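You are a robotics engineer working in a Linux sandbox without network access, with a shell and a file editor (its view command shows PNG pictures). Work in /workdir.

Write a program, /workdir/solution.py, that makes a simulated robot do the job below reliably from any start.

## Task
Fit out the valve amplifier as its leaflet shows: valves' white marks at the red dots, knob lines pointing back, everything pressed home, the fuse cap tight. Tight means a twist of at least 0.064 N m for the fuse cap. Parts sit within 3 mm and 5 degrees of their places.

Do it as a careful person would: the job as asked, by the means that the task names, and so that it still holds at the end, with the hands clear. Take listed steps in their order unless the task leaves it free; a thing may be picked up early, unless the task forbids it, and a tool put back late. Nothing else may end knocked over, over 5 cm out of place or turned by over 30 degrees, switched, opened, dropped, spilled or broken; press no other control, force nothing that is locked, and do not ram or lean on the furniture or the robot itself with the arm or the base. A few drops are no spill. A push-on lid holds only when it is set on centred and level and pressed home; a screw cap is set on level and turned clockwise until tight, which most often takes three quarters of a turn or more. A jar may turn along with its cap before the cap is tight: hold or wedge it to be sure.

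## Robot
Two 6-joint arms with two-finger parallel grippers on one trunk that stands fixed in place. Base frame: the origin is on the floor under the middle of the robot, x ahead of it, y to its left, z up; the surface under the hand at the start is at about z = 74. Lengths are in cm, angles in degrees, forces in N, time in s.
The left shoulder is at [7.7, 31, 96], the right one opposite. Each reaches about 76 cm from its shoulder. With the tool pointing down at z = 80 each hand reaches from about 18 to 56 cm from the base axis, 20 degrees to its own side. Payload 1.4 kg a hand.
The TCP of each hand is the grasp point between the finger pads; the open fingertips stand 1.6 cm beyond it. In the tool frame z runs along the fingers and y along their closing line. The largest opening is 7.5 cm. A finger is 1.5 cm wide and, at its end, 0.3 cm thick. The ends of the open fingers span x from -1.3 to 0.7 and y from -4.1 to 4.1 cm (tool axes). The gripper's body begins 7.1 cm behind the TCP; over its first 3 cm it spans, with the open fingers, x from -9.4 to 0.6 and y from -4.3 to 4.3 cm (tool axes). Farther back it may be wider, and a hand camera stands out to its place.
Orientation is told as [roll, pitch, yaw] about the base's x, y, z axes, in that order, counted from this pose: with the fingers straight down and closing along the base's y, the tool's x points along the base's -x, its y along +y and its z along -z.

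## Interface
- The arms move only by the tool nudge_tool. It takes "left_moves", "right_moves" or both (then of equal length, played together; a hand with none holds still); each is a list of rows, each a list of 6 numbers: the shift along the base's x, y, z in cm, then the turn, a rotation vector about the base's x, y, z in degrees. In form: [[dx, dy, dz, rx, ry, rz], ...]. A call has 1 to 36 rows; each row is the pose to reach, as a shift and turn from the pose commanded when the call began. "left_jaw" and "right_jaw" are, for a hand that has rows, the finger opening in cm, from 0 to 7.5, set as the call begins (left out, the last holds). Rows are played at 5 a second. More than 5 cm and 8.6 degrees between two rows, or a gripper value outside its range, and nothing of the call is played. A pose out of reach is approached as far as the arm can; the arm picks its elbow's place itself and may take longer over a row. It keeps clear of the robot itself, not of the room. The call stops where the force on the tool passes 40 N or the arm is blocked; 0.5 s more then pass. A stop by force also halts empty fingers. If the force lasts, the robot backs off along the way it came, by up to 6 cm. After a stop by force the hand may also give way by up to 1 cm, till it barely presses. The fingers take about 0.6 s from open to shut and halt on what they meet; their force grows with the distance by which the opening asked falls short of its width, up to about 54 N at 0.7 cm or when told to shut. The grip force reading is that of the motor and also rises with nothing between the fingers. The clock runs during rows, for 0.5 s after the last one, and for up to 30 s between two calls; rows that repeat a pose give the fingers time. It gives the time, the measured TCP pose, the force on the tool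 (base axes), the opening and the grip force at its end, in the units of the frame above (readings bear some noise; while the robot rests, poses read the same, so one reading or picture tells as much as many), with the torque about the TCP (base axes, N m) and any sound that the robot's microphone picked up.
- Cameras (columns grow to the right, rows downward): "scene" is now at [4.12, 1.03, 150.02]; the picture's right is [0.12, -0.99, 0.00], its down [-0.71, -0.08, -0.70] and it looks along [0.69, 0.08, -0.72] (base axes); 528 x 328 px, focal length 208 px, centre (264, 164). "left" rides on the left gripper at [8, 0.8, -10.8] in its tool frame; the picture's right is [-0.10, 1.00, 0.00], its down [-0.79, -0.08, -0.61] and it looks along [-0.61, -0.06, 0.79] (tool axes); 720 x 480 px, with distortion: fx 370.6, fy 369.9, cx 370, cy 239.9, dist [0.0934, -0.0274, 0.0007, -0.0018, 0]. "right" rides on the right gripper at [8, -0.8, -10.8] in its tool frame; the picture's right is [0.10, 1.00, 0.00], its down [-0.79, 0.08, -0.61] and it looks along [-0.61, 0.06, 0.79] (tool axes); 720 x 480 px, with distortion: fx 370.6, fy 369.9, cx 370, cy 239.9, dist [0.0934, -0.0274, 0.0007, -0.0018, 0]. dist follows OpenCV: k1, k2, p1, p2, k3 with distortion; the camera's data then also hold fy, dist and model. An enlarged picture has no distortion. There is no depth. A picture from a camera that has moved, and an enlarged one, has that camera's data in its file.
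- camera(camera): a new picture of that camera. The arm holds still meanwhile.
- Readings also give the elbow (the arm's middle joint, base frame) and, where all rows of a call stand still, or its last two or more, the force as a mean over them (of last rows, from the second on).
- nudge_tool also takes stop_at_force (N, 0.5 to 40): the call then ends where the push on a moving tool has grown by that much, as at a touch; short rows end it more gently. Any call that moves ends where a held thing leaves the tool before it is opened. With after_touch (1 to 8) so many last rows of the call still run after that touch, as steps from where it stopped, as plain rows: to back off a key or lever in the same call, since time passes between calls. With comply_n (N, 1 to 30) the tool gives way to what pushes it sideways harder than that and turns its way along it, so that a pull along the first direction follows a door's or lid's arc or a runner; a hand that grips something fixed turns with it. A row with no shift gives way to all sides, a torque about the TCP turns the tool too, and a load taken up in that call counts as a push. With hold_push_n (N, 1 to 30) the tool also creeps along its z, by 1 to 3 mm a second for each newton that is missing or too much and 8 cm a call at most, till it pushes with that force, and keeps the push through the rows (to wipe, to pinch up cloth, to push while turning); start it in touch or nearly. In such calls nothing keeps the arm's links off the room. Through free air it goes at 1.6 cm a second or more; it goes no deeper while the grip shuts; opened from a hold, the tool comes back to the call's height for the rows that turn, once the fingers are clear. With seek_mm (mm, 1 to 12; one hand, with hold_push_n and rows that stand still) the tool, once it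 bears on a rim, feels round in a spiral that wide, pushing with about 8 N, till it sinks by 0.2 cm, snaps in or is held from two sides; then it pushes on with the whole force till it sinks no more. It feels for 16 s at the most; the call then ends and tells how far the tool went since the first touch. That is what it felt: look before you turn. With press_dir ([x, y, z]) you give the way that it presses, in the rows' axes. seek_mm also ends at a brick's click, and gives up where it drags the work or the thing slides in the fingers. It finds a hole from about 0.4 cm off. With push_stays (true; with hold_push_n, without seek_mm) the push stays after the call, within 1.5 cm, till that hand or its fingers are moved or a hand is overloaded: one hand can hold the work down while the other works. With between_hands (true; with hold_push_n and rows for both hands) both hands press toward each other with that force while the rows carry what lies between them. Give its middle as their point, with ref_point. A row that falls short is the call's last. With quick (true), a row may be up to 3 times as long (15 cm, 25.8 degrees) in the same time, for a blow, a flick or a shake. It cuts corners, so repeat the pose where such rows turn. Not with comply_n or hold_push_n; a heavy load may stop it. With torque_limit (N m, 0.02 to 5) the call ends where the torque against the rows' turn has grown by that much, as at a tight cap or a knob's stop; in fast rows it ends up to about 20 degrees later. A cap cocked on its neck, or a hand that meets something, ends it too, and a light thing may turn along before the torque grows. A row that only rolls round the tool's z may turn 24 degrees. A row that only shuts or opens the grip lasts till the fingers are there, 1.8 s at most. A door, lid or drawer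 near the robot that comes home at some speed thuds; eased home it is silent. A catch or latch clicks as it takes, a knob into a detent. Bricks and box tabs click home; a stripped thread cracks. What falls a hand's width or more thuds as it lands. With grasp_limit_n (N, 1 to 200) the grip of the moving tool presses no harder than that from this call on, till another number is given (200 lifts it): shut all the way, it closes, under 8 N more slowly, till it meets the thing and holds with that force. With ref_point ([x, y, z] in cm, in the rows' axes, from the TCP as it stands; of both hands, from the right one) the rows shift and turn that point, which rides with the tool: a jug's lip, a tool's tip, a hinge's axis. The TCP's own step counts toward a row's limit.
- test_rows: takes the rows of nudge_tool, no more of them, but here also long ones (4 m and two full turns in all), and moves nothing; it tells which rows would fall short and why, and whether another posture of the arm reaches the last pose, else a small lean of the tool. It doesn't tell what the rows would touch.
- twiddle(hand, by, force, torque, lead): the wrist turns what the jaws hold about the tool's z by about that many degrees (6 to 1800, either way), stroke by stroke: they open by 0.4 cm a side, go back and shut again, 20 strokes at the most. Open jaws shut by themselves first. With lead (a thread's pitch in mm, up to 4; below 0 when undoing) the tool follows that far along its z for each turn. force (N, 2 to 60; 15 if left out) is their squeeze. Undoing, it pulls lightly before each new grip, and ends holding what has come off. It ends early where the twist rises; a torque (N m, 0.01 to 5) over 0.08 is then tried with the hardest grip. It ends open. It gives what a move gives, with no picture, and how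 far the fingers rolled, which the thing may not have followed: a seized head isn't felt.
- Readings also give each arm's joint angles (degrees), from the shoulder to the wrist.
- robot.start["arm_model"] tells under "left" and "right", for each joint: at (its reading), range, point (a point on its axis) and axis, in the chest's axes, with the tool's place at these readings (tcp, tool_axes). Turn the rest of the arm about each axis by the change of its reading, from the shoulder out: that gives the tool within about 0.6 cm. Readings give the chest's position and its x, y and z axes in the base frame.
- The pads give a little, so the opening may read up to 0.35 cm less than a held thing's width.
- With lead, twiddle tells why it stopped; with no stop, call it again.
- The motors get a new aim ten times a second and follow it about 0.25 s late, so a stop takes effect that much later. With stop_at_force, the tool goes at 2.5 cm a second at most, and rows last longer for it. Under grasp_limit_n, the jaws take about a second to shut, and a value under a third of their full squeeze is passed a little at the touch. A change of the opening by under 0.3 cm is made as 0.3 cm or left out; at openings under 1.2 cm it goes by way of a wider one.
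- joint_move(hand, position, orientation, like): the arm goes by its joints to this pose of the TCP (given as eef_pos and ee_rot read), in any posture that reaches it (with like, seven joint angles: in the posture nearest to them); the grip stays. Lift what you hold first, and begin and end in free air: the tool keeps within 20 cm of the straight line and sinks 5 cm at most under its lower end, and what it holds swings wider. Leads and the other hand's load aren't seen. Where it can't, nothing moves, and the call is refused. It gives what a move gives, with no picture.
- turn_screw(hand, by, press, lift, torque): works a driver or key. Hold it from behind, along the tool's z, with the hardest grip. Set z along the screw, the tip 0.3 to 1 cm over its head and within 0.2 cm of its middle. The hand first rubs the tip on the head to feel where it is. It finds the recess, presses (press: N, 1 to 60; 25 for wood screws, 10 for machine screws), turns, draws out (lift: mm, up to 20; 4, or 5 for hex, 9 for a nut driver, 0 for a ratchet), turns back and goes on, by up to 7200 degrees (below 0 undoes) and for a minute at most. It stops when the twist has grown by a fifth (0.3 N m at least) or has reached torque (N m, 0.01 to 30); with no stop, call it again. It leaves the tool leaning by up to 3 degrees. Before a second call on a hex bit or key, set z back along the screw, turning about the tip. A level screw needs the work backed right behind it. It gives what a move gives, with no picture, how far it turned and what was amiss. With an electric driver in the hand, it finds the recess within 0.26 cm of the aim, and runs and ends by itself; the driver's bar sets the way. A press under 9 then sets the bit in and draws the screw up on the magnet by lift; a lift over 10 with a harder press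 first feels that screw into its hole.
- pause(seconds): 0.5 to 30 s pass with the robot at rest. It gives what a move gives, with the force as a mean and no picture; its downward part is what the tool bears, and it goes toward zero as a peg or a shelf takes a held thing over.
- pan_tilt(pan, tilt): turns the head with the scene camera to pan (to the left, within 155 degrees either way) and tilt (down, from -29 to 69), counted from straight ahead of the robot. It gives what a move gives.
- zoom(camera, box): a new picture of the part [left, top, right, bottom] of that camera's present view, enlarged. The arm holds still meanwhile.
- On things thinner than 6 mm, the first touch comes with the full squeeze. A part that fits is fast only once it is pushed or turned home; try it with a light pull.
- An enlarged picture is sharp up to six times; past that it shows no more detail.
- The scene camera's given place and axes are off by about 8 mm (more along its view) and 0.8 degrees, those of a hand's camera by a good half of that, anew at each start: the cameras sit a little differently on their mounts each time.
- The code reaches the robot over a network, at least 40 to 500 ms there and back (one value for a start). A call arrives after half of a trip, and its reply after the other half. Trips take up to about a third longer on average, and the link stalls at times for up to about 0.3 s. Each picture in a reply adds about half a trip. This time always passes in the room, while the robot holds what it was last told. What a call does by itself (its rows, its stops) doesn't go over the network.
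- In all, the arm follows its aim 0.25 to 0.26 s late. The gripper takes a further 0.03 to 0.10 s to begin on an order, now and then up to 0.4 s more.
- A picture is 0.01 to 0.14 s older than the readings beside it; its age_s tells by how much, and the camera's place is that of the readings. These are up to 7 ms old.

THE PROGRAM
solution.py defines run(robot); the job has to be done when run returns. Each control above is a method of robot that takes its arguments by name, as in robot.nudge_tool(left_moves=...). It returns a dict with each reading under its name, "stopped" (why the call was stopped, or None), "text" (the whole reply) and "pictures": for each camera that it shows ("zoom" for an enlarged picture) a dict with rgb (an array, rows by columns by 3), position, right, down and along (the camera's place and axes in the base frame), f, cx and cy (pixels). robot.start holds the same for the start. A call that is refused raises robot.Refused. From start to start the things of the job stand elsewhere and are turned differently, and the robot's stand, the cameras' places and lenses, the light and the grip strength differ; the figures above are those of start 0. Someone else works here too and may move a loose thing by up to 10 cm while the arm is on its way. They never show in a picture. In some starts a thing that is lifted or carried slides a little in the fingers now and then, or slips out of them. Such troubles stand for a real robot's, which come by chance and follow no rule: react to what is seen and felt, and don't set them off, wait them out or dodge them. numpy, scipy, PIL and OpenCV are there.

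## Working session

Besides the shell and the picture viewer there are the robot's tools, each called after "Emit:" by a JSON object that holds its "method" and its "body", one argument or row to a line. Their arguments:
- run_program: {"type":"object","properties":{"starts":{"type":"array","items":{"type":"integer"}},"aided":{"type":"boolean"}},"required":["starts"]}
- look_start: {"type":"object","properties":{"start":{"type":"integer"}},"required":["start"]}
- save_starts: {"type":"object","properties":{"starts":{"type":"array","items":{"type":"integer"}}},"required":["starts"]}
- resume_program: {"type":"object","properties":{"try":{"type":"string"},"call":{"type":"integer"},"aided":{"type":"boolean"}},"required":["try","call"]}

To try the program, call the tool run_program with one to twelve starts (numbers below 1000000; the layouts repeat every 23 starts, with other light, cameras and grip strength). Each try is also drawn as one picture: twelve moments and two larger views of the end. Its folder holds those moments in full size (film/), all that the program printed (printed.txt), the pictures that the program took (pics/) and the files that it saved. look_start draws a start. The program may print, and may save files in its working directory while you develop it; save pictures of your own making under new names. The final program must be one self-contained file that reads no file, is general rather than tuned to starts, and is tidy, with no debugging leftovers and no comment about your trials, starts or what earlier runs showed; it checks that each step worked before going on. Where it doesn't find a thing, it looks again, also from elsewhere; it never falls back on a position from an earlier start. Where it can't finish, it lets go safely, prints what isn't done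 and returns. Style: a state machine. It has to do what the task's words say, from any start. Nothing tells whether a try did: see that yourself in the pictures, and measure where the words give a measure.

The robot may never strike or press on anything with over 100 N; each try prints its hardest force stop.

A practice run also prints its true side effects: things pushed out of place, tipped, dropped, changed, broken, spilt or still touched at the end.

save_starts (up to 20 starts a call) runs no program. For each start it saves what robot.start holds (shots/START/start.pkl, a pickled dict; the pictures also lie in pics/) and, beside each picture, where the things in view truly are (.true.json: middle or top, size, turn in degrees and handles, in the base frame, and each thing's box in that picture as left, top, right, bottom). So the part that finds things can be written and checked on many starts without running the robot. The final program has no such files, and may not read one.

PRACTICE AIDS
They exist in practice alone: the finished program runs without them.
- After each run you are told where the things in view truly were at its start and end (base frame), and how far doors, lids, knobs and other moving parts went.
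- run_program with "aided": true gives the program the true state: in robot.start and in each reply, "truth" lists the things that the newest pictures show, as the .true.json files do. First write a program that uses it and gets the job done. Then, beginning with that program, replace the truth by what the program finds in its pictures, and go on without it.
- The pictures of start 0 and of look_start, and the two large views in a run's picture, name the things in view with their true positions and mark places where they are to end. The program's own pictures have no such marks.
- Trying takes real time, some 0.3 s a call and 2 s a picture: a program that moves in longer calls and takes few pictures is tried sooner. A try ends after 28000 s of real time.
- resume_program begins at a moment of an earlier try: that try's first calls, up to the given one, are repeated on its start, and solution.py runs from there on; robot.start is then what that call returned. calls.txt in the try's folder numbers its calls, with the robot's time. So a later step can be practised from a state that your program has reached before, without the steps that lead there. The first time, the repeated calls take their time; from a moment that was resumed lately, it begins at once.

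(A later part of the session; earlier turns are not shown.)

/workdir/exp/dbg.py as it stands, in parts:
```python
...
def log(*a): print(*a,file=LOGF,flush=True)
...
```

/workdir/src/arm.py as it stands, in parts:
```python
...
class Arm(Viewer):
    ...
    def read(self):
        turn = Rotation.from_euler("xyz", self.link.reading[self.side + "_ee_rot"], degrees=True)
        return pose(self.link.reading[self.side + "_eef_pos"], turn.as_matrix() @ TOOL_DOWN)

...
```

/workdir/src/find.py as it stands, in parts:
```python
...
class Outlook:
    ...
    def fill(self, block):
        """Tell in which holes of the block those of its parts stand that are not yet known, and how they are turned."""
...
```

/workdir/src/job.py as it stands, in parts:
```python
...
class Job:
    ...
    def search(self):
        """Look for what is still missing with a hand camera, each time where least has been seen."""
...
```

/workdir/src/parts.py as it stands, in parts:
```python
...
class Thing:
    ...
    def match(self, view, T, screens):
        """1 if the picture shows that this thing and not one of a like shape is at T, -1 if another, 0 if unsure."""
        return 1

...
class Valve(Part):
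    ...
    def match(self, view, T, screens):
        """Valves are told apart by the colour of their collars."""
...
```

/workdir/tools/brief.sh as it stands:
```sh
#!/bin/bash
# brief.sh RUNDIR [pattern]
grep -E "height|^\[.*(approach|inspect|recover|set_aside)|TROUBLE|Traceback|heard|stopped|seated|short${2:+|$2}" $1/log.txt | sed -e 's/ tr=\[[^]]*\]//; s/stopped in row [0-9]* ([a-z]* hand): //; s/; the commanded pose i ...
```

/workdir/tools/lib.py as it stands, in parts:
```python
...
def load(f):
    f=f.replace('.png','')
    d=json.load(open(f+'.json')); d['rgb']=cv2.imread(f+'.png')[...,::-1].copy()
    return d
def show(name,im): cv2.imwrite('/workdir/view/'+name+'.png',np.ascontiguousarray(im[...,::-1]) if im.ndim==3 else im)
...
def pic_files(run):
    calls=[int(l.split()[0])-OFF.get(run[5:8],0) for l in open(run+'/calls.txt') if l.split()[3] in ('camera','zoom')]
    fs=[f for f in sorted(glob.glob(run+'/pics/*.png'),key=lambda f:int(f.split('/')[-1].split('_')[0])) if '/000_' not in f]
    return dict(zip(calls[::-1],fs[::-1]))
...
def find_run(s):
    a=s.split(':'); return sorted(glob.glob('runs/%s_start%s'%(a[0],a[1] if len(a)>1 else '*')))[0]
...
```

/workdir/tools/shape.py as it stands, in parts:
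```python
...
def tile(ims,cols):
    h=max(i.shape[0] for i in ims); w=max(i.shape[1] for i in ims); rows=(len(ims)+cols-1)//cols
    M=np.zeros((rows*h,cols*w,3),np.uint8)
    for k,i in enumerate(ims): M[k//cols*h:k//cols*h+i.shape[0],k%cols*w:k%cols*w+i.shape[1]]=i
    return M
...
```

```bash
cd /workdir && cat > tools/ins.py <<'E'
import sys,re,glob
for r in sys.argv[1].split(','):
  for d in sorted(glob.glob('/workdir/runs/%s_start*'%r)):
    L=open(d+'/log.txt').read().split('\n'); i=0
    for i,l in enumerate(L):
        m=re.match(r'\[(\d+)\] insert (.*?) t=',l)
        if not m or not re.search(sys.argv[2],m[2]): continue
        def off(s):
            o=re.findall(r'off=\[([^]]*)\]',s); return [float(x) for x in o[-1].split()] if o else None
        def tilt(s):
            t=re.search(r'T\(.*?\)/\S+?/(\d+)',s); return t[1] if t else '?'
        o=off(L[i-1]); pt=[tilt(x) for x in L[max(0,i-8):i] if tilt(x)!='?']
        out='%s %4s %-9s (%+.2f %+.2f r%+.1f %+.1f %+.1f) t%s:'%(d[-11:].replace('start',''),m[1],m[2],o[0],o[1],o[3],o[4],o[5],pt[-1] if pt else '?')
        k=i+1; npress=0
        while k<len(L) and not L[k].startswith('['):
            if 'nudge' in L[k]: o=off(L[k]); out+=' %.2f/t%s'%(o[2],tilt(L[k]))
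            k+=1
        nxt=L[k].split()[1] if k<len(L) and L[k] else ''; out+=' >'+nxt
        if nxt=='press':
            k+=1
            while k<len(L) and not L[k].startswith('['):
                f=re.search(r'Fz=(-?\d+)',L[k])
                if f and int(f[1])>12: out+=' %sN'%f[1]
                if 'snap' in L[k]: out+=' snap t'+tilt(L[k])
                k+=1
        print(out)
E
python3 tools/ins.py 034,038 'rect|outp|driver'
```

```text
034_46   56 rectifier (+0.05 +0.09 r+0.4 -0.0 +0.2) t2: 1.22/t1 1.19/t1 1.03/t0 >press 21N snap t1
034_46   95 output R  (+0.06 +0.09 r+0.0 -0.3 -0.1) t2: 1.20/t1 1.09/t1 0.96/t1 >press 21N snap t0
034_46  138 output L  (-0.08 -0.06 r-1.1 +0.2 -0.1) t1: 1.23/t1 1.11/t1 0.93/t2 >press 20N snap t0
034_46  189 driver    (-0.02 +0.10 r-0.3 -0.3 -0.0) t0: 1.17/t1 1.13/t1 1.05/t1 >press 22N
034_46  230 driver    (+0.02 -0.02 r-0.7 +0.1 -0.2) t1: 1.18/t1 1.13/t1 1.03/t2 >press 22N snap t0
034_50   50 rectifier (+0.01 +0.05 r+0.7 -0.8 +0.2) t1: 1.28/t1 1.14/t0 1.03/t0 >press 22N 25N snap t1
034_50  112 output R  (+0.08 +0.01 r-0.1 -0.7 +0.1) t1: 1.28/t0 1.16/t0 0.95/t1 >press 21N snap t0
034_50  159 output L  (+0.09 +0.08 r+0.1 -0.7 +0.0) t0: 1.21/t1 1.10/t1 0.97/t1 >press 21N snap t0
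034_50  210 driver    (+0.05 -0.03 r-0.3 -0.5 +0.1) t1: 1.28/t1 1.16/t1 1.06/t1 >press 20N snap t0
034_53   53 rectifier (-0.04 +0.03 r+0.4 -1.0 +0.1) t1: 1.22/t1 1.15/t1 1.00/t0 >press 21N snap t0
034_53  110 output R  (-0.05 +0.06 r-0.1 +0.1 -0.0) t0: 1.20/t0 1.06/t1 0.97/t1 >press 21N snap t0
034_53  153 output L  (-0.04 +0.07 r-0.6 -0.9 -0.1) t1: 1.18/t1 1.01/t1 >press 21N snap t1
034_53  206 driver    (+0.10 +0.05 r-0.5 -0.7 -0.4) t1: 1.16/t1 1.11/t1 1.00/t2 >press 21N snap t0
034_57  104 rectifier (+0.15 +0.07 r-0.5 +1.8 +0.0) t0: 1.16/t2 0.77/t3 >press 20N snap t1
034_57  148 output R  (+0.13 +0.03 r-0.3 +0.3 +0.1) t1: 1.17/t2 0.97/t2 >press 20N snap t0
034_57  190 output L  (+0.11 +0.13 r-0.3 +0.7 +0.1) t2: 1.15/t1 0.96/t1 >press 21N 23N snap t0
034_57  229 driver    (+0.02 +0.08 r-0.3 -1.1 -0.3) t1: 1.10/t1 0.95/t1 >press 19N snap t0
034_67   68 rectifier (+0.13 +0.07 r-0.3 +0.1 +0.1) t0: 1.14/t2 0.75/t3 >press 21N snap t0
034_67  120 output R  (+0.14 +0.10 r-0.7 -0.5 -0.4) t2: 1.14/t2 0.80/t2 >press 20N snap t0
034_67  176 output L  (+0.10 +0.02 r-0.5 +0.3 -0.1) t1: 1.28/t0 1.06/t1 0.70/t1 >press 21N snap t1
034_67  240 driver    (+0.06 +0.13 r-0.2 -1.0 -0.1) t2: 1.12/t1 0.99/t1 >press 21N snap t0
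038_70   70 rectifier (+0.79 +0.21 r+0.8 -1.5 +0.0) t11: 2.78/t11 2.76/t12 2.64/t14 3.09/t14 >align
038_70   97 rectifier (+0.73 +0.24 r+1.0 -2.0 +0.1) t14: 2.94/t15 2.64/t16 2.52/t18 2.87/t17 >align
038_70  124 rectifier (+0.82 +0.39 r+0.7 -1.7 -0.0) t19: 2.78/t19 2.72/t20 2.46/t26 2.60/t28 >align
038_70  138 rectifier (-0.09 -0.01 r-0.0 +0.3 -0.0) t30: 0.84/t31 >press 14N 29N
038_71   59 rectifier (-0.01 +0.02 r+0.1 +0.4 +0.2) t1: 1.25/t1 1.19/t1 1.06/t1 >press 20N snap t1
038_71  110 output R  (-0.03 -0.02 r+0.2 -0.4 +0.2) t1: 1.26/t1 1.19/t1 0.96/t1 >press snap t1
038_71  156 output L  (+0.09 +0.03 r-0.6 -0.1 -0.2) t1: 1.16/t1 1.07/t1 0.95/t2 >press snap t0
038_71  208 driver    (+0.04 +0.04 r-0.6 -0.0 +0.4) t1: 1.18/t1 1.15/t1 1.06/t2 >press snap t0
038_72   52 rectifier (+0.09 +0.07 r-0.1 -0.1 +0.3) t0: 1.23/t1 1.19/t1 0.96/t2 >press 20N snap t0
038_72   91 output R  (+0.02 +0.08 r-0.1 -0.4 -0.2) t2: 1.12/t1 1.00/t1 >press snap t1
038_72  127 output L  (+0.04 -0.01 r-0.5 +0.1 +0.2) t1: 1.21/t1 1.08/t1 0.92/t2 >press snap t0
038_72  171 driver    (-0.03 +0.04 r-0.6 +0.1 -0.1) t1: 1.06/t1 0.95/t1 >press snap t0
038_79  112 rectifier (+0.06 -0.09 r+0.3 -0.5 +0.1) t2: 1.24/t1 1.03/t1 >press 17N snap t1
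038_79  152 output R  (+0.10 -0.05 r+0.9 +0.3 +0.2) t2: 1.24/t1 0.96/t1 >press 19N snap t2
038_79  197 output L  (+0.23 -0.12 r+0.2 -0.5 -0.2) t3: 1.15/t1 0.75/t1 >press 19N snap t2
038_79  230 driver    (+0.22 -0.04 r+0.0 -0.1 -1.1) t2: 1.24/t3 1.23/t3 1.08/t5 >press 18N 24N 31N 30N
038_79  264 driver    (+0.18 -0.07 r-0.4 +0.1 -1.5) t2: 1.27/t3 1.12/t4 0.78/t5 >press 22N 25N 32N 31N
038_79  312 driver    (+0.17 -0.02 r+0.4 -0.2 +0.2) t1: 1.28/t1 1.24/t2 0.75/t5 >press 21N 25N 30N 32N
038_80  107 rectifier (+0.24 +0.06 r-0.2 +0.3 -0.1) t3: 1.14/t1 0.99/t0 >press 19N 24N snap t0
038_80  197 output R  (+0.03 +0.07 r-0.4 +0.2 -0.0) t1: 1.19/t2 0.97/t2 >press 20N 25N snap t1
038_90   85 rectifier (+0.16 +0.06 r+0.1 -0.8 -0.2) t2: 1.12/t1 0.74/t0 >press 19N snap t0
038_90  123 output R  (+0.11 +0.10 r-0.8 -1.4 -0.0) t3: 1.18/t2 0.74/t2 >press 21N 25N snap t1
038_90  163 output L  (+0.06 +0.06 r-0.2 -0.1 -0.5) t2: 1.22/t2 0.99/t2 >press 18N snap t2
038_90  212 driver    (+0.04 +0.10 r-0.2 -0.1 -0.0) t0: 1.22/t1 1.07/t1 0.65/t2 >press 21N snap t1
```

```bash
cd /workdir && python3 tools/ins.py 034,038 'shield|fuse|knob' | cut -c5-
```

```text
46  284 shield    (+0.04 +0.01 r+0.1 +0.3 +0.2) t0: 8.36/t2 >align
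46  297 shield    (+0.02 +0.01 r+0.2 -0.1 -0.0) t0: 1.16/t1 >press 17N snap t0
46  338 fuse      (+0.09 -0.02 r+0.6 +0.1 +0.1) t0: 1.84/t0 1.06/t1 >lower
46  380 fuse cap  (+0.01 +0.02 r+0.3 +0.5 -0.1) t0: 0.51/t1 0.24/t0 >set_on
46  546 small knob (+0.05 -0.03 r-0.2 +0.3 +0.1) t0: 1.10/t1 0.48/t1 >press 21N 24N snap t0
46  593 large knob (+0.06 +0.07 r+0.0 -0.1 -0.2) t0: 0.87/t1 >press 21N snap t0
50  264 shield    (+0.02 -0.07 r+0.0 +0.3 -0.1) t0: 8.46/t2 >align
50  276 shield    (+0.00 -0.07 r-0.1 +0.1 +0.0) t0: 1.53/t0 1.49/t1 >press 23N 24N snap t0
50  332 fuse      (+0.07 -0.03 r+0.4 +0.1 +0.2) t1: 2.03/t0 1.22/t0 >lower
50  365 fuse cap  (+0.12 +0.10 r-0.3 +0.3 +0.0) t0: 0.28/t1 >set_on
50  484 small knob (+0.04 +0.13 r+0.1 +0.2 -0.0) t0: 1.02/t1 0.38/t1 >press 20N snap t0
50  524 large knob (+0.00 +0.05 r+0.2 +0.6 -0.1) t1: 1.03/t1 0.24/t1 >press 21N snap t0
53  259 shield    (+0.01 -0.03 r+0.2 +0.4 -0.1) t0: 8.16/t2 >align
53  269 shield    (-0.02 +0.02 r-0.1 +0.1 -0.3) t0: 1.29/t0 >press 21N snap t0
53  308 fuse      (+0.08 -0.06 r-0.2 +0.1 +0.4) t1: 1.52/t0 >lower
53  343 fuse cap  (+0.10 -0.07 r+0.2 -0.0 -0.0) t0: 0.80/t0 0.27/t1 >set_on
53  511 small knob (+0.09 +0.05 r+0.2 +0.1 +0.2) t0: 1.05/t1 0.33/t1 >press 21N snap t0
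53  559 large knob (-0.00 -0.02 r+0.5 +0.2 +0.1) t1: 0.92/t1 0.22/t2 >press 22N snap t0
57  273 shield    (-0.02 +0.06 r-0.2 +0.1 -0.2) t0: 8.43/t2 >align
57  285 shield    (-0.07 -0.00 r-0.4 +0.1 -0.0) t0: 1.79/t1 1.77/t1 2.41/t0 >align
57  295 shield    (+0.06 +0.06 r-0.2 +0.2 -0.1) t0: 1.75/t1 1.71/t1 2.30/t0 >align
57  321 shield    (+0.04 +0.06 r-0.3 +0.3 +0.1) t1: 1.68/t1 1.64/t1 2.32/t1 >align
57  329 shield    (+0.01 +0.05 r+0.2 +0.5 +0.1) t0: 1.72/t1 1.64/t1 2.35/t0 >align
57  339 shield    (+0.04 +0.01 r-0.6 -0.2 -0.2) t1: 1.61/t1 1.53/t1 2.32/t1 >align
57  365 shield    (+0.05 +0.06 r-0.5 +0.8 -0.1) t1: 1.48/t1 1.42/t2 >press 25N snap t1 31N 35N 36N
57  406 shield    (+0.03 -0.03 r-0.7 +0.1 -0.0) t1: 8.19/t2 >align
57  430 shield    (+0.47 +0.13 r-0.6 -0.3 -1.0) t3: 2.64/t4 2.58/t4 2.81/t3 >align
57  443 shield    (-0.02 -0.05 r-0.4 +0.4 -0.1) t1: 1.36/t1 1.30/t2 >press 23N 27N snap t1 35N 37N
57  479 shield    (+0.04 +0.04 r-0.2 +0.1 -0.2) t0: 8.42/t2 >align
57  503 shield    (-0.09 +0.01 r-0.5 +0.8 +0.1) t2: 1.38/t2 1.29/t3 >press 23N 28N 28N snap t0
57  550 fuse      (+0.16 +0.14 r-0.3 +1.4 +0.0) t1: 1.85/t3 0.90/t4 >lower
57  591 fuse cap  (+0.24 +0.24 r-0.5 +0.6 -0.5) t1: 0.37/t3 >set_on
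57  786 small knob (+0.16 +0.12 r-0.5 +0.2 -0.3) t1: 0.72/t2 >press 17N snap t0
57  826 large knob (+0.11 +0.15 r-0.0 +0.4 +0.0) t0: 0.71/t2 >press 18N snap t0
67  302 shield    (+0.03 +0.01 r-0.3 +0.1 -0.1) t0: 8.37/t2 >align
67  313 shield    (+0.01 +0.06 r-0.3 -0.3 -0.0) t0: 1.05/t1 >press 21N snap t0
67  366 fuse      (+0.21 +0.11 r+0.3 +0.4 -0.1) t0: 1.63/t2 >lower
67  419 fuse cap  (+0.19 +0.08 r-0.3 +0.6 -0.4) t0: 0.90/t2 0.83/t3 1.59/t1 >align
67  429 fuse cap  (+0.07 +0.05 r-0.3 +0.7 -0.2) t0: 0.37/t2 >set_on
71  262 shield    (-0.02 -0.02 r+0.1 +0.0 +0.1) t0: 8.44/t1 >align
71  273 shield    (-0.04 +0.05 r+0.3 +0.1 +0.1) t1: 1.56/t1 0.40/t1 >press snap t0
71  313 fuse      (+0.01 +0.05 r+0.8 +0.4 -0.1) t0: 1.71/t0 >lower
71  349 fuse cap  (+0.11 +0.05 r+0.0 +0.3 -0.2) t0: 0.79/t1 0.25/t1 >set_on
71  474 small knob (+0.08 +0.03 r-0.1 +0.2 +0.1) t0: 1.12/t1 0.42/t1 >press snap t1
71  527 large knob (+0.03 -0.05 r+0.2 -0.2 +0.1) t0: 0.92/t1 0.17/t1 >press snap t0
72  228 shield    (+0.06 -0.03 r+0.0 +0.2 +0.1) t0: 8.39/t1 >align
72  238 shield    (+0.03 +0.01 r+0.3 +0.1 +0.1) t0: 1.47/t0 0.99/t1 >press snap t0
72  286 fuse      (+0.06 -0.02 r+0.5 +0.5 +0.1) t0: 1.69/t1 >lower
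72  320 fuse cap  (+0.03 -0.08 r+0.2 +0.0 +0.1) t0: 0.30/t1 >set_on
72  487 small knob (+0.12 +0.05 r+0.0 +0.1 +0.2) t0: 1.02/t1 0.21/t1 >press snap t1
72  532 large knob (+0.09 -0.02 r-0.1 +0.1 -0.4) t0: 1.17/t0 1.11/t0 1.55/t0 >align
72  547 large knob (-0.05 +0.01 r+0.0 +0.6 -0.1) t1: 0.91/t1 0.26/t1 >press snap t0
90  253 shield    (+0.01 -0.02 r-0.3 +0.2 +0.1) t1: 8.40/t2 >align
90  265 shield    (+0.03 -0.01 r-0.3 +0.2 -0.2) t1: 1.05/t1 >press 19N snap t0
90  300 fuse      (+0.25 +0.10 r-0.2 +0.7 -0.1) t0: 1.63/t2 >lower
90  335 fuse cap  (+0.11 +0.11 r-0.2 +0.8 +0.1) t1: 0.39/t2 >set_on
90  553 small knob (+0.15 +0.20 r+0.1 +0.0 -0.1) t0: 0.76/t1 >press 18N 26N snap t1
90  590 large knob (+0.14 +0.13 r-0.2 +0.3 -0.0) t1: 0.73/t2 >press 21N 24N 32N 33N
```

```bash
cd /workdir && for s in 90 71 72; do echo == $s; W=170 tools/brief.sh runs/038_start$s | grep -v "height\|approach" ; done
```

```text
== 90
 #89 nudge4 t=142 Fz=19 Mz=0.1 o=3.6/36.6 T(33.2, -42.9, 84.6)/-45/0 heard: snap
 #94 seated rectifier 0.63/313 off=[ 0. -0. -0.01 -0.07 -0. -0.02] T(33.2, -42.9, 84.6)/-45/0
 #130 nudge4 t=217 Fz=25 Mz=0.05 o=3.62/40.5 T(37.3, -38.7, 84.9)/-45/1 heard: snap
 #135 seated output R 0.73/296 off=[-0.01 -0. 0.14 -1.26 -0.83 -0. ] T(37.3, -38.7, 84.9)/-45/1
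 #167 nudge4 t=283 Fz=18 Mz=0.12 o=3.7/40.5 T(41.4, -34.6, 84.9)/-45/2 heard: snap
 #172 seated output L 0.56/174 off=[ 0.01 0.11 0. -0.98 -0.14 0.01] T(41.4, -34.6, 84.9)/-45/1
[177] inspect driver t=298 
 #217 nudge3 t=371 Fz=21 Mz=-0.03 o=2.69/38.3 T(45.8, -30.4, 83.9)/-45/1 heard: snap
 #222 seated driver 0.74/374 off=[ 0.04 -0.08 0.15 -1.25 -0.73 0.09] T(45.8, -30.4, 83.9)/-45/1
 #268 nudge4 t=450 Fz=19 Mz=0.05 o=3.91/40.2 T(45.7, -30.4, 84.0)/258/0 heard: snap
 #273 seated shield 0.80/155 off=[-0.03 0.04 0.06 -0.04 -0.23 -0. ] T(45.7, -30.4, 84.0)/257/0
 #309 seated fuse 0.67/95 off=[-0.01 -0. 0.01 -0.02 -0.03 -0. ] T(29.4, -38.6, 80.8)/-36/0
 #497 seated fuse cap 0.72/106 off=[ 0. -0.01 -0.02 0.22 0.14 0. ] T(29.3, -38.5, 81.6)/200/0
[513] set_aside small knob t=896 
 #559 nudge5 t=976 Fz=26 Mz=-0.04 o=1.97/50.2 T(39.8, -28.1, 80.4)/-45/1 heard: snap
 #564 seated small knob 0.79/201 off=[-0.01 -0.01 -0.05 -0.1 0.15 0.33] T(39.7, -28.1, 80.4)/-45/0
 #609 seated large knob 0.77/272 off=[-0.02 0.02 0.11 0.12 0.13 0.19] T(35.4, -32.5, 80.5)/-45/0
== 71
 #64 nudge5 t=64 Fz=20 Mz=-0.07 o=3.54/38.4 T(53.8, -6.8, 84.6)/0/1 heard: snap
 #69 seated rectifier 0.65/301 off=[-0.02 -0.02 0.06 -0.99 -0.13 -0.95] T(53.8, -6.8, 84.6)/0/1
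 #115 nudge5 t=126 Fz=3 Mz=0.03 o=3.7/38.8 T(53.8, -1.1, 84.9)/0/1 the arm was blocked heard: snap
 #121 seated output R 0.59/192 off=[ 0.04 -0.08 0.04 -0.02 0.29 -0.01] T(53.8, -1.1, 84.9)/0/1
 #161 nudge6 t=186 Fz=1 Mz=-0.04 o=3.71/38.6 T(53.9, 4.8, 85.3)/0/2 the arm was blocked
 #165 nudge7 t=190 Fz=-0 Mz=-0.02 o=3.7/38.6 T(53.8, 4.7, 84.9)/0/0 the arm was blocked heard: snap
 #171 seated output L 0.77/126 off=[-0.02 0.03 0.01 -0.26 -0.22 0.01] T(53.8, 4.7, 84.9)/0/0
[176] inspect driver t=203 
 #213 nudge7 t=255 Fz=-2 Mz=-0.02 o=2.66/38.3 T(53.8, 10.8, 83.9)/0/0 the arm was blocked heard: snap
 #219 seated driver 0.65/254 off=[-0.02 0.09 0.13 0.04 -0.42 -0. ] T(53.8, 10.8, 83.9)/0/0
 #277 nudge6 t=324 Fz=5 Mz=-0.02 o=3.98/35.9 T(53.8, 10.8, 84.0)/-21/0 the arm was blocked heard: snap
 #283 seated shield 0.84/157 off=[-0.02 -0.1 0.01 0.01 -0.17 0.01] T(53.8, 10.8, 84.0)/-21/0
 #322 seated fuse 0.73/94 off=[-0.01 -0.02 0. 0.13 -0.07 -0. ] T(48.0, -6.5, 80.8)/-35/0
 #441 seated fuse cap 0.70/107 off=[ 0. -0.01 -0.01 0.21 0.12 0. ] T(48.0, -6.5, 81.6)/-22/0
 #478 nudge6 t=614 Fz=4 Mz=0.01 o=1.96/49.3 T(48.0, 8.2, 80.4)/0/1 the arm was blocked heard: snap
 #484 seated small knob 0.80/201 off=[-0.02 -0.02 -0.01 -0.18 -0.04 -0.48] T(48.0, 8.2, 80.4)/0/0
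 #531 nudge6 t=669 Fz=5 Mz=0.02 o=2.83/50.2 T(48.0, 2.0, 80.4)/-1/0 the arm was blocked heard: snap
 #537 seated large knob 0.83/270 off=[-0.01 0.06 -0. 0.12 0.03 -0.61] T(48.0, 2.0, 80.4)/-1/0
== 72
[22] inspect rectifier t=7 
 #57 nudge5 t=63 Fz=20 Mz=-0.09 o=3.57/33.7 T(53.8, -6.9, 84.6)/0/0 heard: snap
 #62 seated rectifier 0.67/344 off=[-0.02 -0.01 0.07 -0.29 -0.09 -0.18] T(53.8, -6.9, 84.6)/0/0
 #95 nudge5 t=114 Fz=5 Mz=-0.03 o=3.7/34.4 T(53.8, -1.1, 84.9)/0/1 the arm was blocked heard: snap
 #101 seated output R 0.68/200 off=[-0. 0.08 -0.03 -0.64 0.18 0.01] T(53.8, -1.1, 84.9)/0/1
 #132 nudge6 t=169 Fz=3 Mz=-0.04 o=3.7/34.8 T(53.8, 4.7, 84.9)/0/0 the arm was blocked heard: snap
 #138 seated output L 0.70/141 off=[-0.01 0.15 0.03 -0.52 -0.18 0. ] T(53.8, 4.7, 84.9)/0/0
 #175 nudge7 t=225 Fz=-0 Mz=0.0 o=2.68/33.8 T(53.8, 10.8, 83.9)/0/0 the arm was blocked heard: snap
 #181 seated driver 0.64/219 off=[-0.03 0.1 0.07 -0.59 -0.77 -0.01] T(53.8, 10.8, 83.9)/0/0
 #242 nudge5 t=299 Fz=4 Mz=-0.04 o=3.9/34.2 T(53.8, 10.8, 84.0)/-12/0 the arm was blocked heard: snap
 #248 seated shield 0.87/164 off=[ 0.03 -0.05 -0.02 0.35 0.17 0.84] T(53.8, 10.8, 84.0)/-12/0
 #295 seated fuse 0.87/94 off=[-0.02 -0.02 0. 0.1 -0.1 -0. ] T(48.0, -6.5, 80.8)/-5/0
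 #456 seated fuse cap 0.69/107 off=[ 0.01 -0.01 0.01 0.27 0.14 0. ] T(48.0, -6.5, 81.6)/24/0
 #491 nudge6 t=646 Fz=5 Mz=-0.06 o=1.96/45.7 T(48.0, 8.2, 80.4)/0/1 the arm was blocked heard: snap
 #497 seated small knob 0.84/201 off=[-0.01 -0.03 -0.02 -0.11 0.08 -0.2 ] T(48.0, 8.2, 80.4)/0/0
 #551 nudge6 t=710 Fz=4 Mz=0.03 o=2.85/45.8 T(48.0, 2.0, 80.4)/-1/0 the arm was blocked heard: snap
 #557 seated large knob 0.87/269 off=[-0.02 0.01 -0.02 0.09 0.08 1.48] T(48.0, 2.0, 80.4)/-1/0
```

```bash
cd /workdir && awk '/^\[590\]/,/^\[610\]/' runs/038_start90/log.txt | grep -v "measure\|outlook" | sed -e 's/  */ /g; s/dtool=\[[^]]*\]//; s/Mz=[^ ]* //; s/ t=[0-9]* / /' | cut -c1-190; grep "approach large" runs/038_start90/log.txt;  awk '/^\[553\]/,/^\[561\]/' runs/038_start90/log.txt | grep -v "measure\|outlook" | sed -e 's/  */ /g; s/dtool=\[[^]]*\]//; s/Mz=[^ ]* //; s/ t=[0-9]* / /' | cut -c1-190; grep "approach small" runs/038_start90/log.txt
```

```text
[590] insert large knob cpu=71 
 #591 nudge7 off=[-0.1 -0.04 0.73 -1.23 1.53 0.08] tr=[-0.07 0.61 -0.14 0.05 -0.01 -0.06] Fz=2 o=2.76/50.6 T(35.4, -32.5, 81.2)/-45/2 
 #592 height 0.77 read 0.73 at 1.25 N T(35.4, -32.5, 81.2)/-45/2
[592] press large knob cpu=71 
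 #593 nudge4 off=[-0.56 -0.19 0.12 -1.4 2.4 0.37] tr=[-0.11 4.49 3.48 6.8 -3.45 0.17] Fz=21 o=2.76/51.3 T(35.4, -32.5, 80.9)/-45/1 
 #594 nudge6 off=[-0.13 -0.05 0.39 -1.2 1.04 0.16] tr=[-0.13 0.38 -0.05 0.74 -0.92 -0.08] Fz=1 o=2.76/51.4 T(35.3, -32.5, 80.9)/-45/1 
 #595 nudge2 off=[-0.09 -0.06 0.4 -1.28 0.93 0.1 ] tr=[-0.02 -0.03 0.04 -0.01 -0.15 -0.03] Fz=-0 o=2.76/51.1 T(35.3, -32.5, 80.9)/-45/1 
 #596 nudge4 off=[-0.88 -0.43 -0.48 -2.07 1.88 0.27] tr=[-0.55 5.52 3.97 8.56 -5.18 -0.24] Fz=24 o=2.76/51.0 T(35.4, -32.5, 80.6)/-45/1 
 #597 nudge7 off=[-0.09 0. 0.08 -1.38 -0.03 -0.04] tr=[-0.07 0.52 0.47 0.82 -1. -0.08] Fz=2 o=2.76/50.7 T(35.4, -32.5, 80.6)/-45/2 
 #598 nudge2 off=[-0.04 -0.01 0.12 -1.36 -0.23 -0.05] tr=[ 0. 0.09 -0.07 0.15 -0.13 0.04] Fz=1 o=2.76/51.3 T(35.4, -32.5, 80.6)/-45/2 
 #599 nudge5 off=[-0.93 -0.41 -0.59 -1.93 1.33 0.09] tr=[-0.26 7.07 5.24 9.81 -6.18 -0.13] Fz=32 o=2.76/50.8 T(35.4, -32.5, 80.5)/-45/2 
 #600 nudge8 off=[-0.09 0.01 0.04 -1.24 -0.59 -0.22] tr=[ 0.02 0.59 0.58 0.67 -1. 0.03] Fz=5 o=2.76/50.7 T(35.4, -32.5, 80.6)/-45/2 
 #601 nudge2 off=[-0.05 0. 0.08 -1.32 -0.7 -0.17] tr=[-0.01 0.04 0.04 -0.04 -0.12 0.08] Fz=1 o=2.76/51.0 T(35.4, -32.5, 80.6)/-45/2 
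 #602 nudge5 off=[-0.96 -0.41 -0.58 -2.01 1.23 0.03] tr=[-0.15 6.96 5.63 9.48 -6.17 -0.03] Fz=33 o=2.76/51.1 T(35.4, -32.5, 80.5)/-45/2 
 #603 nudge9 off=[-0.13 0.04 0.05 -1.23 -0.79 -0.13] tr=[-0.02 0.69 0.43 0.9 -0.98 0.15] Fz=4 o=2.76/50.8 T(35.4, -32.5, 80.6)/-45/2 
 #604 nudge2 off=[-0.1 0.05 0.09 -1.39 -0.89 -0.24] tr=[-0.1 -0.07 0.18 -0.22 -0.24 -0.14] Fz=0 o=2.76/51.3 T(35.4, -32.5, 80.6)/-45/2 
 #605 sight amplifier 0.87/129  off=[-0.03 0.02 0.12 -1.37 -0.91 -0.32] 0.1s
 #605 slid large knob 0.99/217  dheld=[0. 0. 0. 0. 0. 0.] off=[-0.03 0.02 0.12 -1.37 -0.91 -0.32] 0.0s
 #606 held large knob 1.00/218  dheld=[-0. 0. 0.01 0.11 -0.36 -0.05] off=[-0.03 0.02 0.12 -1.26 -1.26 -0.36] 0.1s
[606] release large knob cpu=71 
 #607 nudge4 off=[-0.04 0.03 0.12 -1.26 -1.27 -0.26] tr=[-0.12 -0.05 0.15 -0.18 -0.22 -0.06] Fz=-0 o=3.74/0.0 T(35.4, -32.5, 80.5)/-45/0 
 #608 nudge5 p=[ 34.91 -31.93 84.92] tr=[-0.16 -0.68 -0.44 0.47 -0.33 -0.22] Fz=-2 o=3.74/0.1 T(35.4, -32.5, 80.5)/-45/0 
[608] check large knob cpu=71 
 #609 sight amplifier 0.89/146  0.1s
 #609 seated large knob 0.77/272 off=[-0.02 0.02 0.11 0.12 0.13 0.19] T(35.4, -32.5, 80.5)/-45/0
[609] finish large knob cpu=72 
 #610 nudge14 p=[ 11.15 -53.38 99.11] tr=[-0.36 0.44 -0.61 0.47 -0.4 -0.61] Fz=-2 o=3.74/0.0 T(35.4, -32.5, 80.5)/-45/0 
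[571] approach large knob t=997 cpu=69 ('right', 30, 0, 0, 1.6, None)
[553] insert small knob cpu=67 
 #554 nudge7 off=[-0.03 -0.05 0.76 -1.28 1. 0.02] tr=[-0.03 0.56 0.08 0.28 0.3 -0.16] Fz=1 o=1.97/50.9 T(39.7, -28.1, 81.3)/-45/1 
 #555 height 0.79 read 0.76 at 1.25 N T(39.7, -28.1, 81.3)/-45/1
[555] press small knob cpu=67 
 #556 nudge4 off=[-0.75 -0.33 -0.34 -1.94 2.9 0.17] tr=[-0.08 4.43 4.13 9.62 -5.13 -0.27] Fz=18 o=1.97/51.0 T(39.7, -28.1, 80.5)/-45/2 
 #557 nudge7 off=[-0.14 0.08 0.04 -1.03 1.4 -0.25] tr=[ 0.03 0.2 0.19 1.17 -0.84 -0.08] Fz=1 o=1.97/51.4 T(39.8, -28.1, 80.6)/-45/1 
 #558 nudge2 off=[-0.12 0.07 0.07 -1.08 1.3 -0.41] tr=[-0.06 -0.01 0.08 -0.13 -0.2 -0.17] Fz=-0 o=1.97/50.4 T(39.7, -28.1, 80.6)/-45/1 
 #559 nudge5 off=[-0.88 -0.53 -0.78 -2.27 3.25 -0.29] tr=[ 0.05 6.42 5.16 10.79 -6.71 -0.06] Fz=26 o=1.97/50.2 T(39.8, -28.1, 80.4)/-45/1 heard: snap
 #560 nudge9 off=[-0.13 0.07 -0.11 -0.86 1.51 -1.15] tr=[ 0.02 0.51 0.51 0.91 -0.97 -0.57] Fz=4 o=1.97/50.9 T(39.8, -28.1, 80.4)/-45/1 
 #561 nudge2 off=[-0.08 0.07 -0.09 -0.73 1.34 -1.3 ] tr=[ 0.01 0.07 -0.1 0.19 -0.12 -0.11] Fz=2 o=1.97/50.9 T(39.8, -28.1, 80.4)/-45/1 
[561] release small knob cpu=67 
[504] approach small knob t=878 cpu=63 ('right', -7.5, -44, -44, 2.2, array([35.26, -9.75]))
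[529] approach small knob t=927 cpu=66 ('right', 35, 10, 10, 1.4, None)
```

```bash
cd /workdir
python3 - <<'E'
exec(open('/workdir/tools/lib.py').read())
run=find_run('034:50'); F=pic_files(run)
ims=[cv2.resize(load(F[n])['rgb'],(600,400)) for n in (72,73,95,96,99,100)]
show('a',tile(ims,3))
E
grep -E "#(72|73|95|96|99|100) " runs/034_start50/log.txt | cut -c1-200; cat src/kin.py | sed -n 1,80p
```

```text
  #72 sight amplifier 0.84/138 dtool=[ 0.07 -0.15  0.01 -0.1  -0.02 -0.18]  off=[-0.22  0.19 -0.11  1.    0.54 -0.3 ] 0.1s
  #73 held rectifier 0.88/265 dtool=[0. 0. 0. 0. 0. 0.] dheld=[ 0.12 -0.2   0.27 -2.03 -1.13 -0.1 ] off=[-0.1  -0.01  0.15 -1.03 -0.59 -0.4 ] 0.3s
  #95 sight amplifier 0.83/78 dtool=[-0.13  0.32 -0.12  0.07  0.03  0.49]  off=[-0.36  0.6   4.46  0.38 -0.21  0.64] 0.0s
  #96 held output R 0.79/312 dtool=[0. 0. 0. 0. 0. 0.] dheld=[-0.11  0.18  0.14  1.98  1.81 -0.81] off=[-0.48  0.78  4.6   2.36  1.62 -0.16] 0.1s
  #99 sight amplifier 0.73/86 dtool=[ 0.09 -0.16 -0.06 -0.06 -0.1  -0.32]  off=[ 0.11 -0.17  1.61 -0.57  0.12 -0.43] 0.2s
  #100 held output R 0.80/310 dtool=[0. 0. 0. 0. 0. 0.] dheld=[-0.07 -0.01  0.07  0.08 -0.56 -0.25] off=[ 0.04 -0.18  1.68 -0.49 -0.45 -0.68] 0.1s
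import collections
import itertools
import math

import cv2
import numpy as np
from scipy import ndimage
from scipy.spatial.transform import Rotation

# ---------------------------------------------------------------- geometry

UP = np.array([0.0, 0.0, 1.0])
TOOL_DOWN = np.diag([-1.0, 1.0, -1.0])


def vec(*values):
    return np.array(values, float)


def unit(v):
    return v / np.linalg.norm(v, axis=-1, keepdims=True)


def wrap(degrees):
    return (degrees + 180.0) % 360.0 - 180.0


def rot(rotvec):
    """Rotation matrix of a rotation vector in degrees."""
    return cv2.Rodrigues(np.radians(np.asarray(rotvec, float)))[0]


def rotvec(matrix):
    return Rotation.from_matrix(matrix).as_rotvec(degrees=True)


def rot_z(degrees):
    c, s = math.cos(math.radians(degrees)), math.sin(math.radians(degrees))
    return np.array([[c, -s, 0], [s, c, 0], [0, 0, 1.0]])


def rot_y(degrees):
    c, s = math.cos(math.radians(degrees)), math.sin(math.radians(degrees))
    return np.array([[c, 0, s], [0, 1.0, 0], [-s, 0, c]])


def rot_x(degrees):
    c, s = math.cos(math.radians(degrees)), math.sin(math.radians(degrees))
    return np.array([[1.0, 0, 0], [0, c, -s], [0, s, c]])


def pose(position=(0, 0, 0), rotation=None):
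    T = np.eye(4)
    T[:3, 3] = position
    if rotation is not None:
        T[:3, :3] = rotation
    return T


def inverse(T):
    return pose(-T[:3, :3].T @ T[:3, 3], T[:3, :3].T)


def apply(T, points):
    return np.asarray(points, float) @ T[:3, :3].T + T[:3, 3]


def shifted(T, shift):
    return pose(T[:3, 3] + shift, T[:3, :3])


def difference(goal, start):
    """Shift and turn (base axes) that lead from one pose to another."""
    return np.r_[goal[:3, 3] - start[:3, 3], rotvec(goal[:3, :3] @ start[:3, :3].T)]


def stepped(T, step):
    return pose(T[:3, 3] + step[:3], rot(step[3:]) @ T[:3, :3])
```

View /workdir/view/a.png

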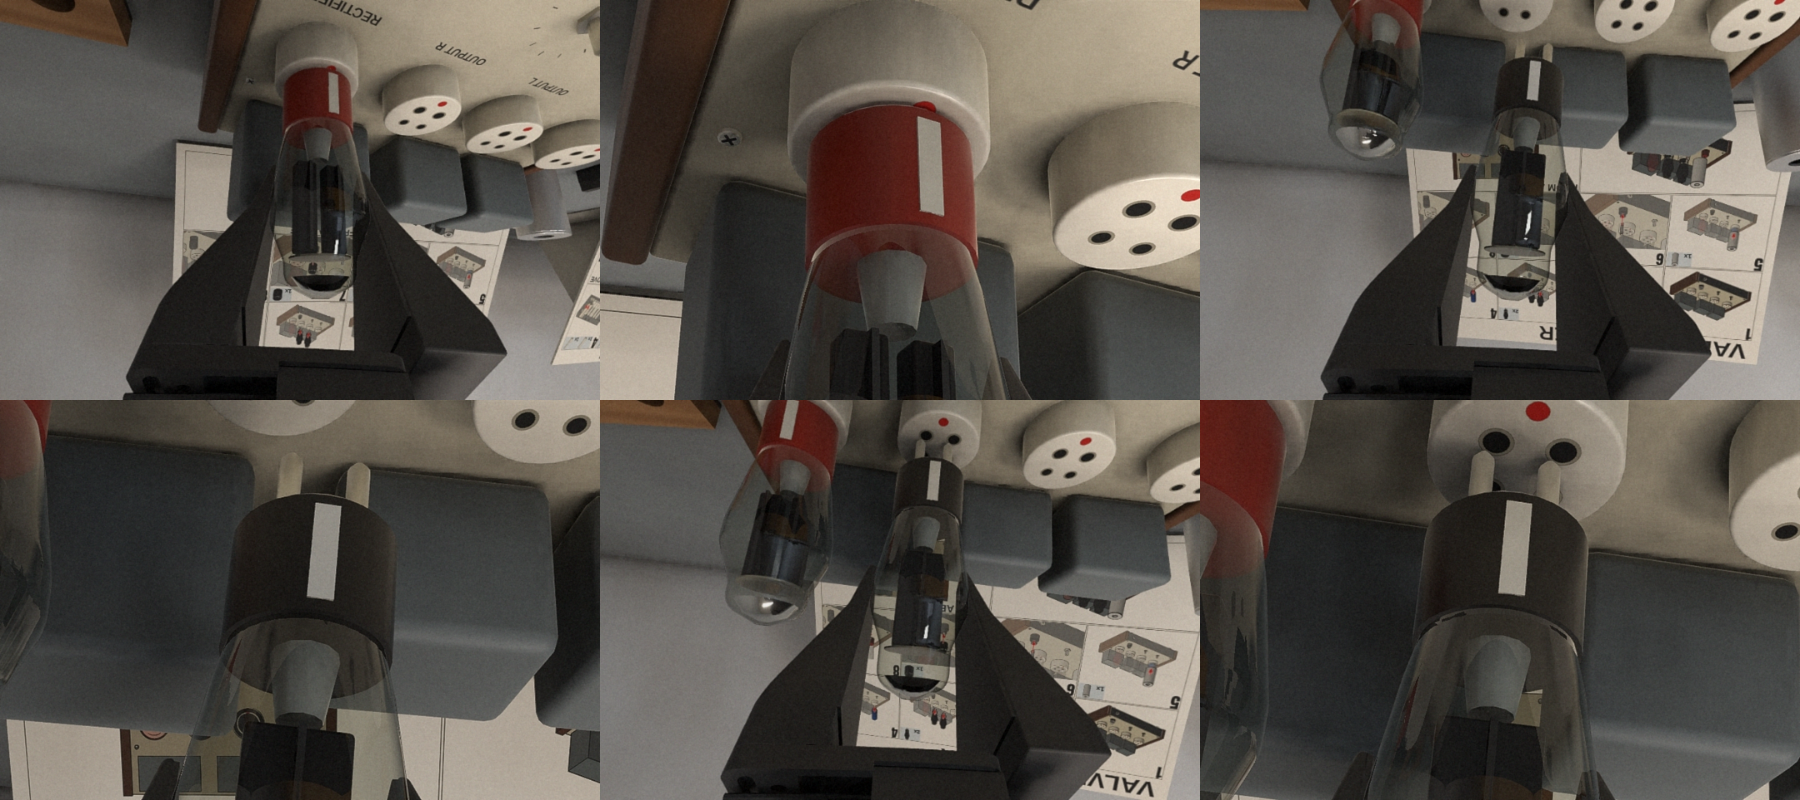

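```bash
cd /workdir && grep -h " held " runs/03[48]_start*/log.txt | sed -E 's/.* held (.*) (0\.[0-9]+|1\.00)\/([0-9]+) .*/\1:\2/' | sort | awk -F: '{a[$1]=a[$1]" "$2} END{for(k in a) print k":"a[k]}' | cut -c1-260; grep " held shield" runs/034_start57/log.txt | cut -c1-120 | head
```

```text
large knob: 0.97 0.98 0.98 0.98 0.99 0.99 0.99 0.99 0.99 0.99 0.99 0.99 0.99 1.00 1.00 1.00 1.00 1.00 1.00 1.00
output L: 0.69 0.78 0.78 0.79 0.79 0.79 0.81 0.83 0.83 0.84 0.85 0.85 0.85 0.86 0.87 0.87 0.87 0.87 0.88 0.88 0.89 0.91 0.91
driver: 0.74 0.78 0.79 0.80 0.80 0.82 0.82 0.83 0.83 0.83 0.84 0.84 0.85 0.85 0.86 0.86 0.86 0.86 0.86 0.86 0.86 0.86 0.87 0.87 0.87 0.88 0.88 0.89 0.89 0.90 0.90 0.90 0.91 0.91
rectifier: 0.32 0.33 0.34 0.34 0.35 0.59 0.76 0.76 0.78 0.79 0.81 0.82 0.82 0.83 0.83 0.84 0.85 0.86 0.86 0.86 0.86 0.86 0.87 0.87 0.87 0.88 0.88 0.88 0.88 0.90 0.92
shield: 0.60 0.62 0.64 0.64 0.65 0.67 0.77 0.77 0.78 0.79 0.80 0.81 0.81 0.81 0.81 0.81 0.81 0.81 0.82 0.83 0.83 0.85 0.87 0.88 0.88 0.90 0.92 0.92 0.93 0.94 0.95 0.96 0.97 0.97 0.97 0.97 0.97 0.97 0.97 0.97 0.98 0.98 0.98 0.99 0.99 1.00 1.00 1.00
output R: 0.73 0.75 0.76 0.77 0.78 0.79 0.79 0.79 0.79 0.79 0.79 0.80 0.80 0.80 0.81 0.81 0.82 0.82 0.83 0.84 0.84 0.85 0.86 0.87 0.88
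fuse cap: 0.88 0.91 0.93 0.94 0.94 0.95 0.95 0.96 0.97 0.97 0.98 0.98 0.98 1.00 1.00 1.00 1.00
small knob: 0.94 0.95 0.95 0.96 0.96 0.96 0.96 0.96 0.97 0.97 0.98 0.98 0.98 0.98 0.99 0.99 0.99 0.99 0.99
fuse: 0.79 0.85 0.87 0.87 0.89 0.89 0.92 0.92 0.94 0.94 0.94 0.94 0.95 0.95 0.96 0.97
  #262 held shield 0.60/75 dtool=[0. 0. 0. 0. 0. 0.] dheld=[ 0.26 -0.04  0.12 -0.27 -0.9   0.  ] off=[ 0.35 -0.03 11.81 
  #268 held shield 0.62/72 dtool=[0. 0. 0. 0. 0. 0.] dheld=[-0.01  0.    0.03  0.01 -0.05  0.  ] off=[-0.11 -0.08  9.51 
  #281 held shield 0.81/71 dtool=[0. 0. 0. 0. 0. 0.] dheld=[-0.03 -0.   -0.14 -0.07 -0.1   0.  ] off=[-0.1   0.02  1.99 
  #295 held shield 0.77/71 dtool=[0. 0. 0. 0. 0. 0.] dheld=[-0.01 -0.   -0.09 -0.02  0.01  0.  ] off=[ 0.06  0.06  2.22 
  #305 held shield 0.78/71 dtool=[0. 0. 0. 0. 0. 0.] dheld=[-0.03 -0.01 -0.05 -0.05  0.3   0.  ] off=[-0.04  0.08  2.28 
  #329 held shield 0.81/70 dtool=[0. 0. 0. 0. 0. 0.] dheld=[-0.06 -0.   -0.04 -0.01  0.58  0.  ] off=[0.01 0.05 2.44 0.2
  #339 held shield 0.80/72 dtool=[0. 0. 0. 0. 0. 0.] dheld=[ 0.06 -0.   -0.11 -0.02 -0.43 -0.  ] off=[ 0.04  0.01  2.15 
  #349 held shield 0.83/70 dtool=[0. 0. 0. 0. 0. 0.] dheld=[-0.1  -0.   -0.05 -0.04  0.68  0.  ] off=[ 0.01  0.08  2.06 
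  #374 held shield 0.81/69 dtool=[0. 0. 0. 0. 0. 0.] dheld=[-0.29 -0.01  0.07 -0.09  1.94  0.01] off=[-0.09 -0.03  1.5  
  #379 held shield 0.81/71 dtool=[0. 0. 0. 0. 0. 0.] dheld=[-0.05 -0.03 -0.01 -0.25  0.37  0.  ] off=[-0.1  -0.04  1.47 
```

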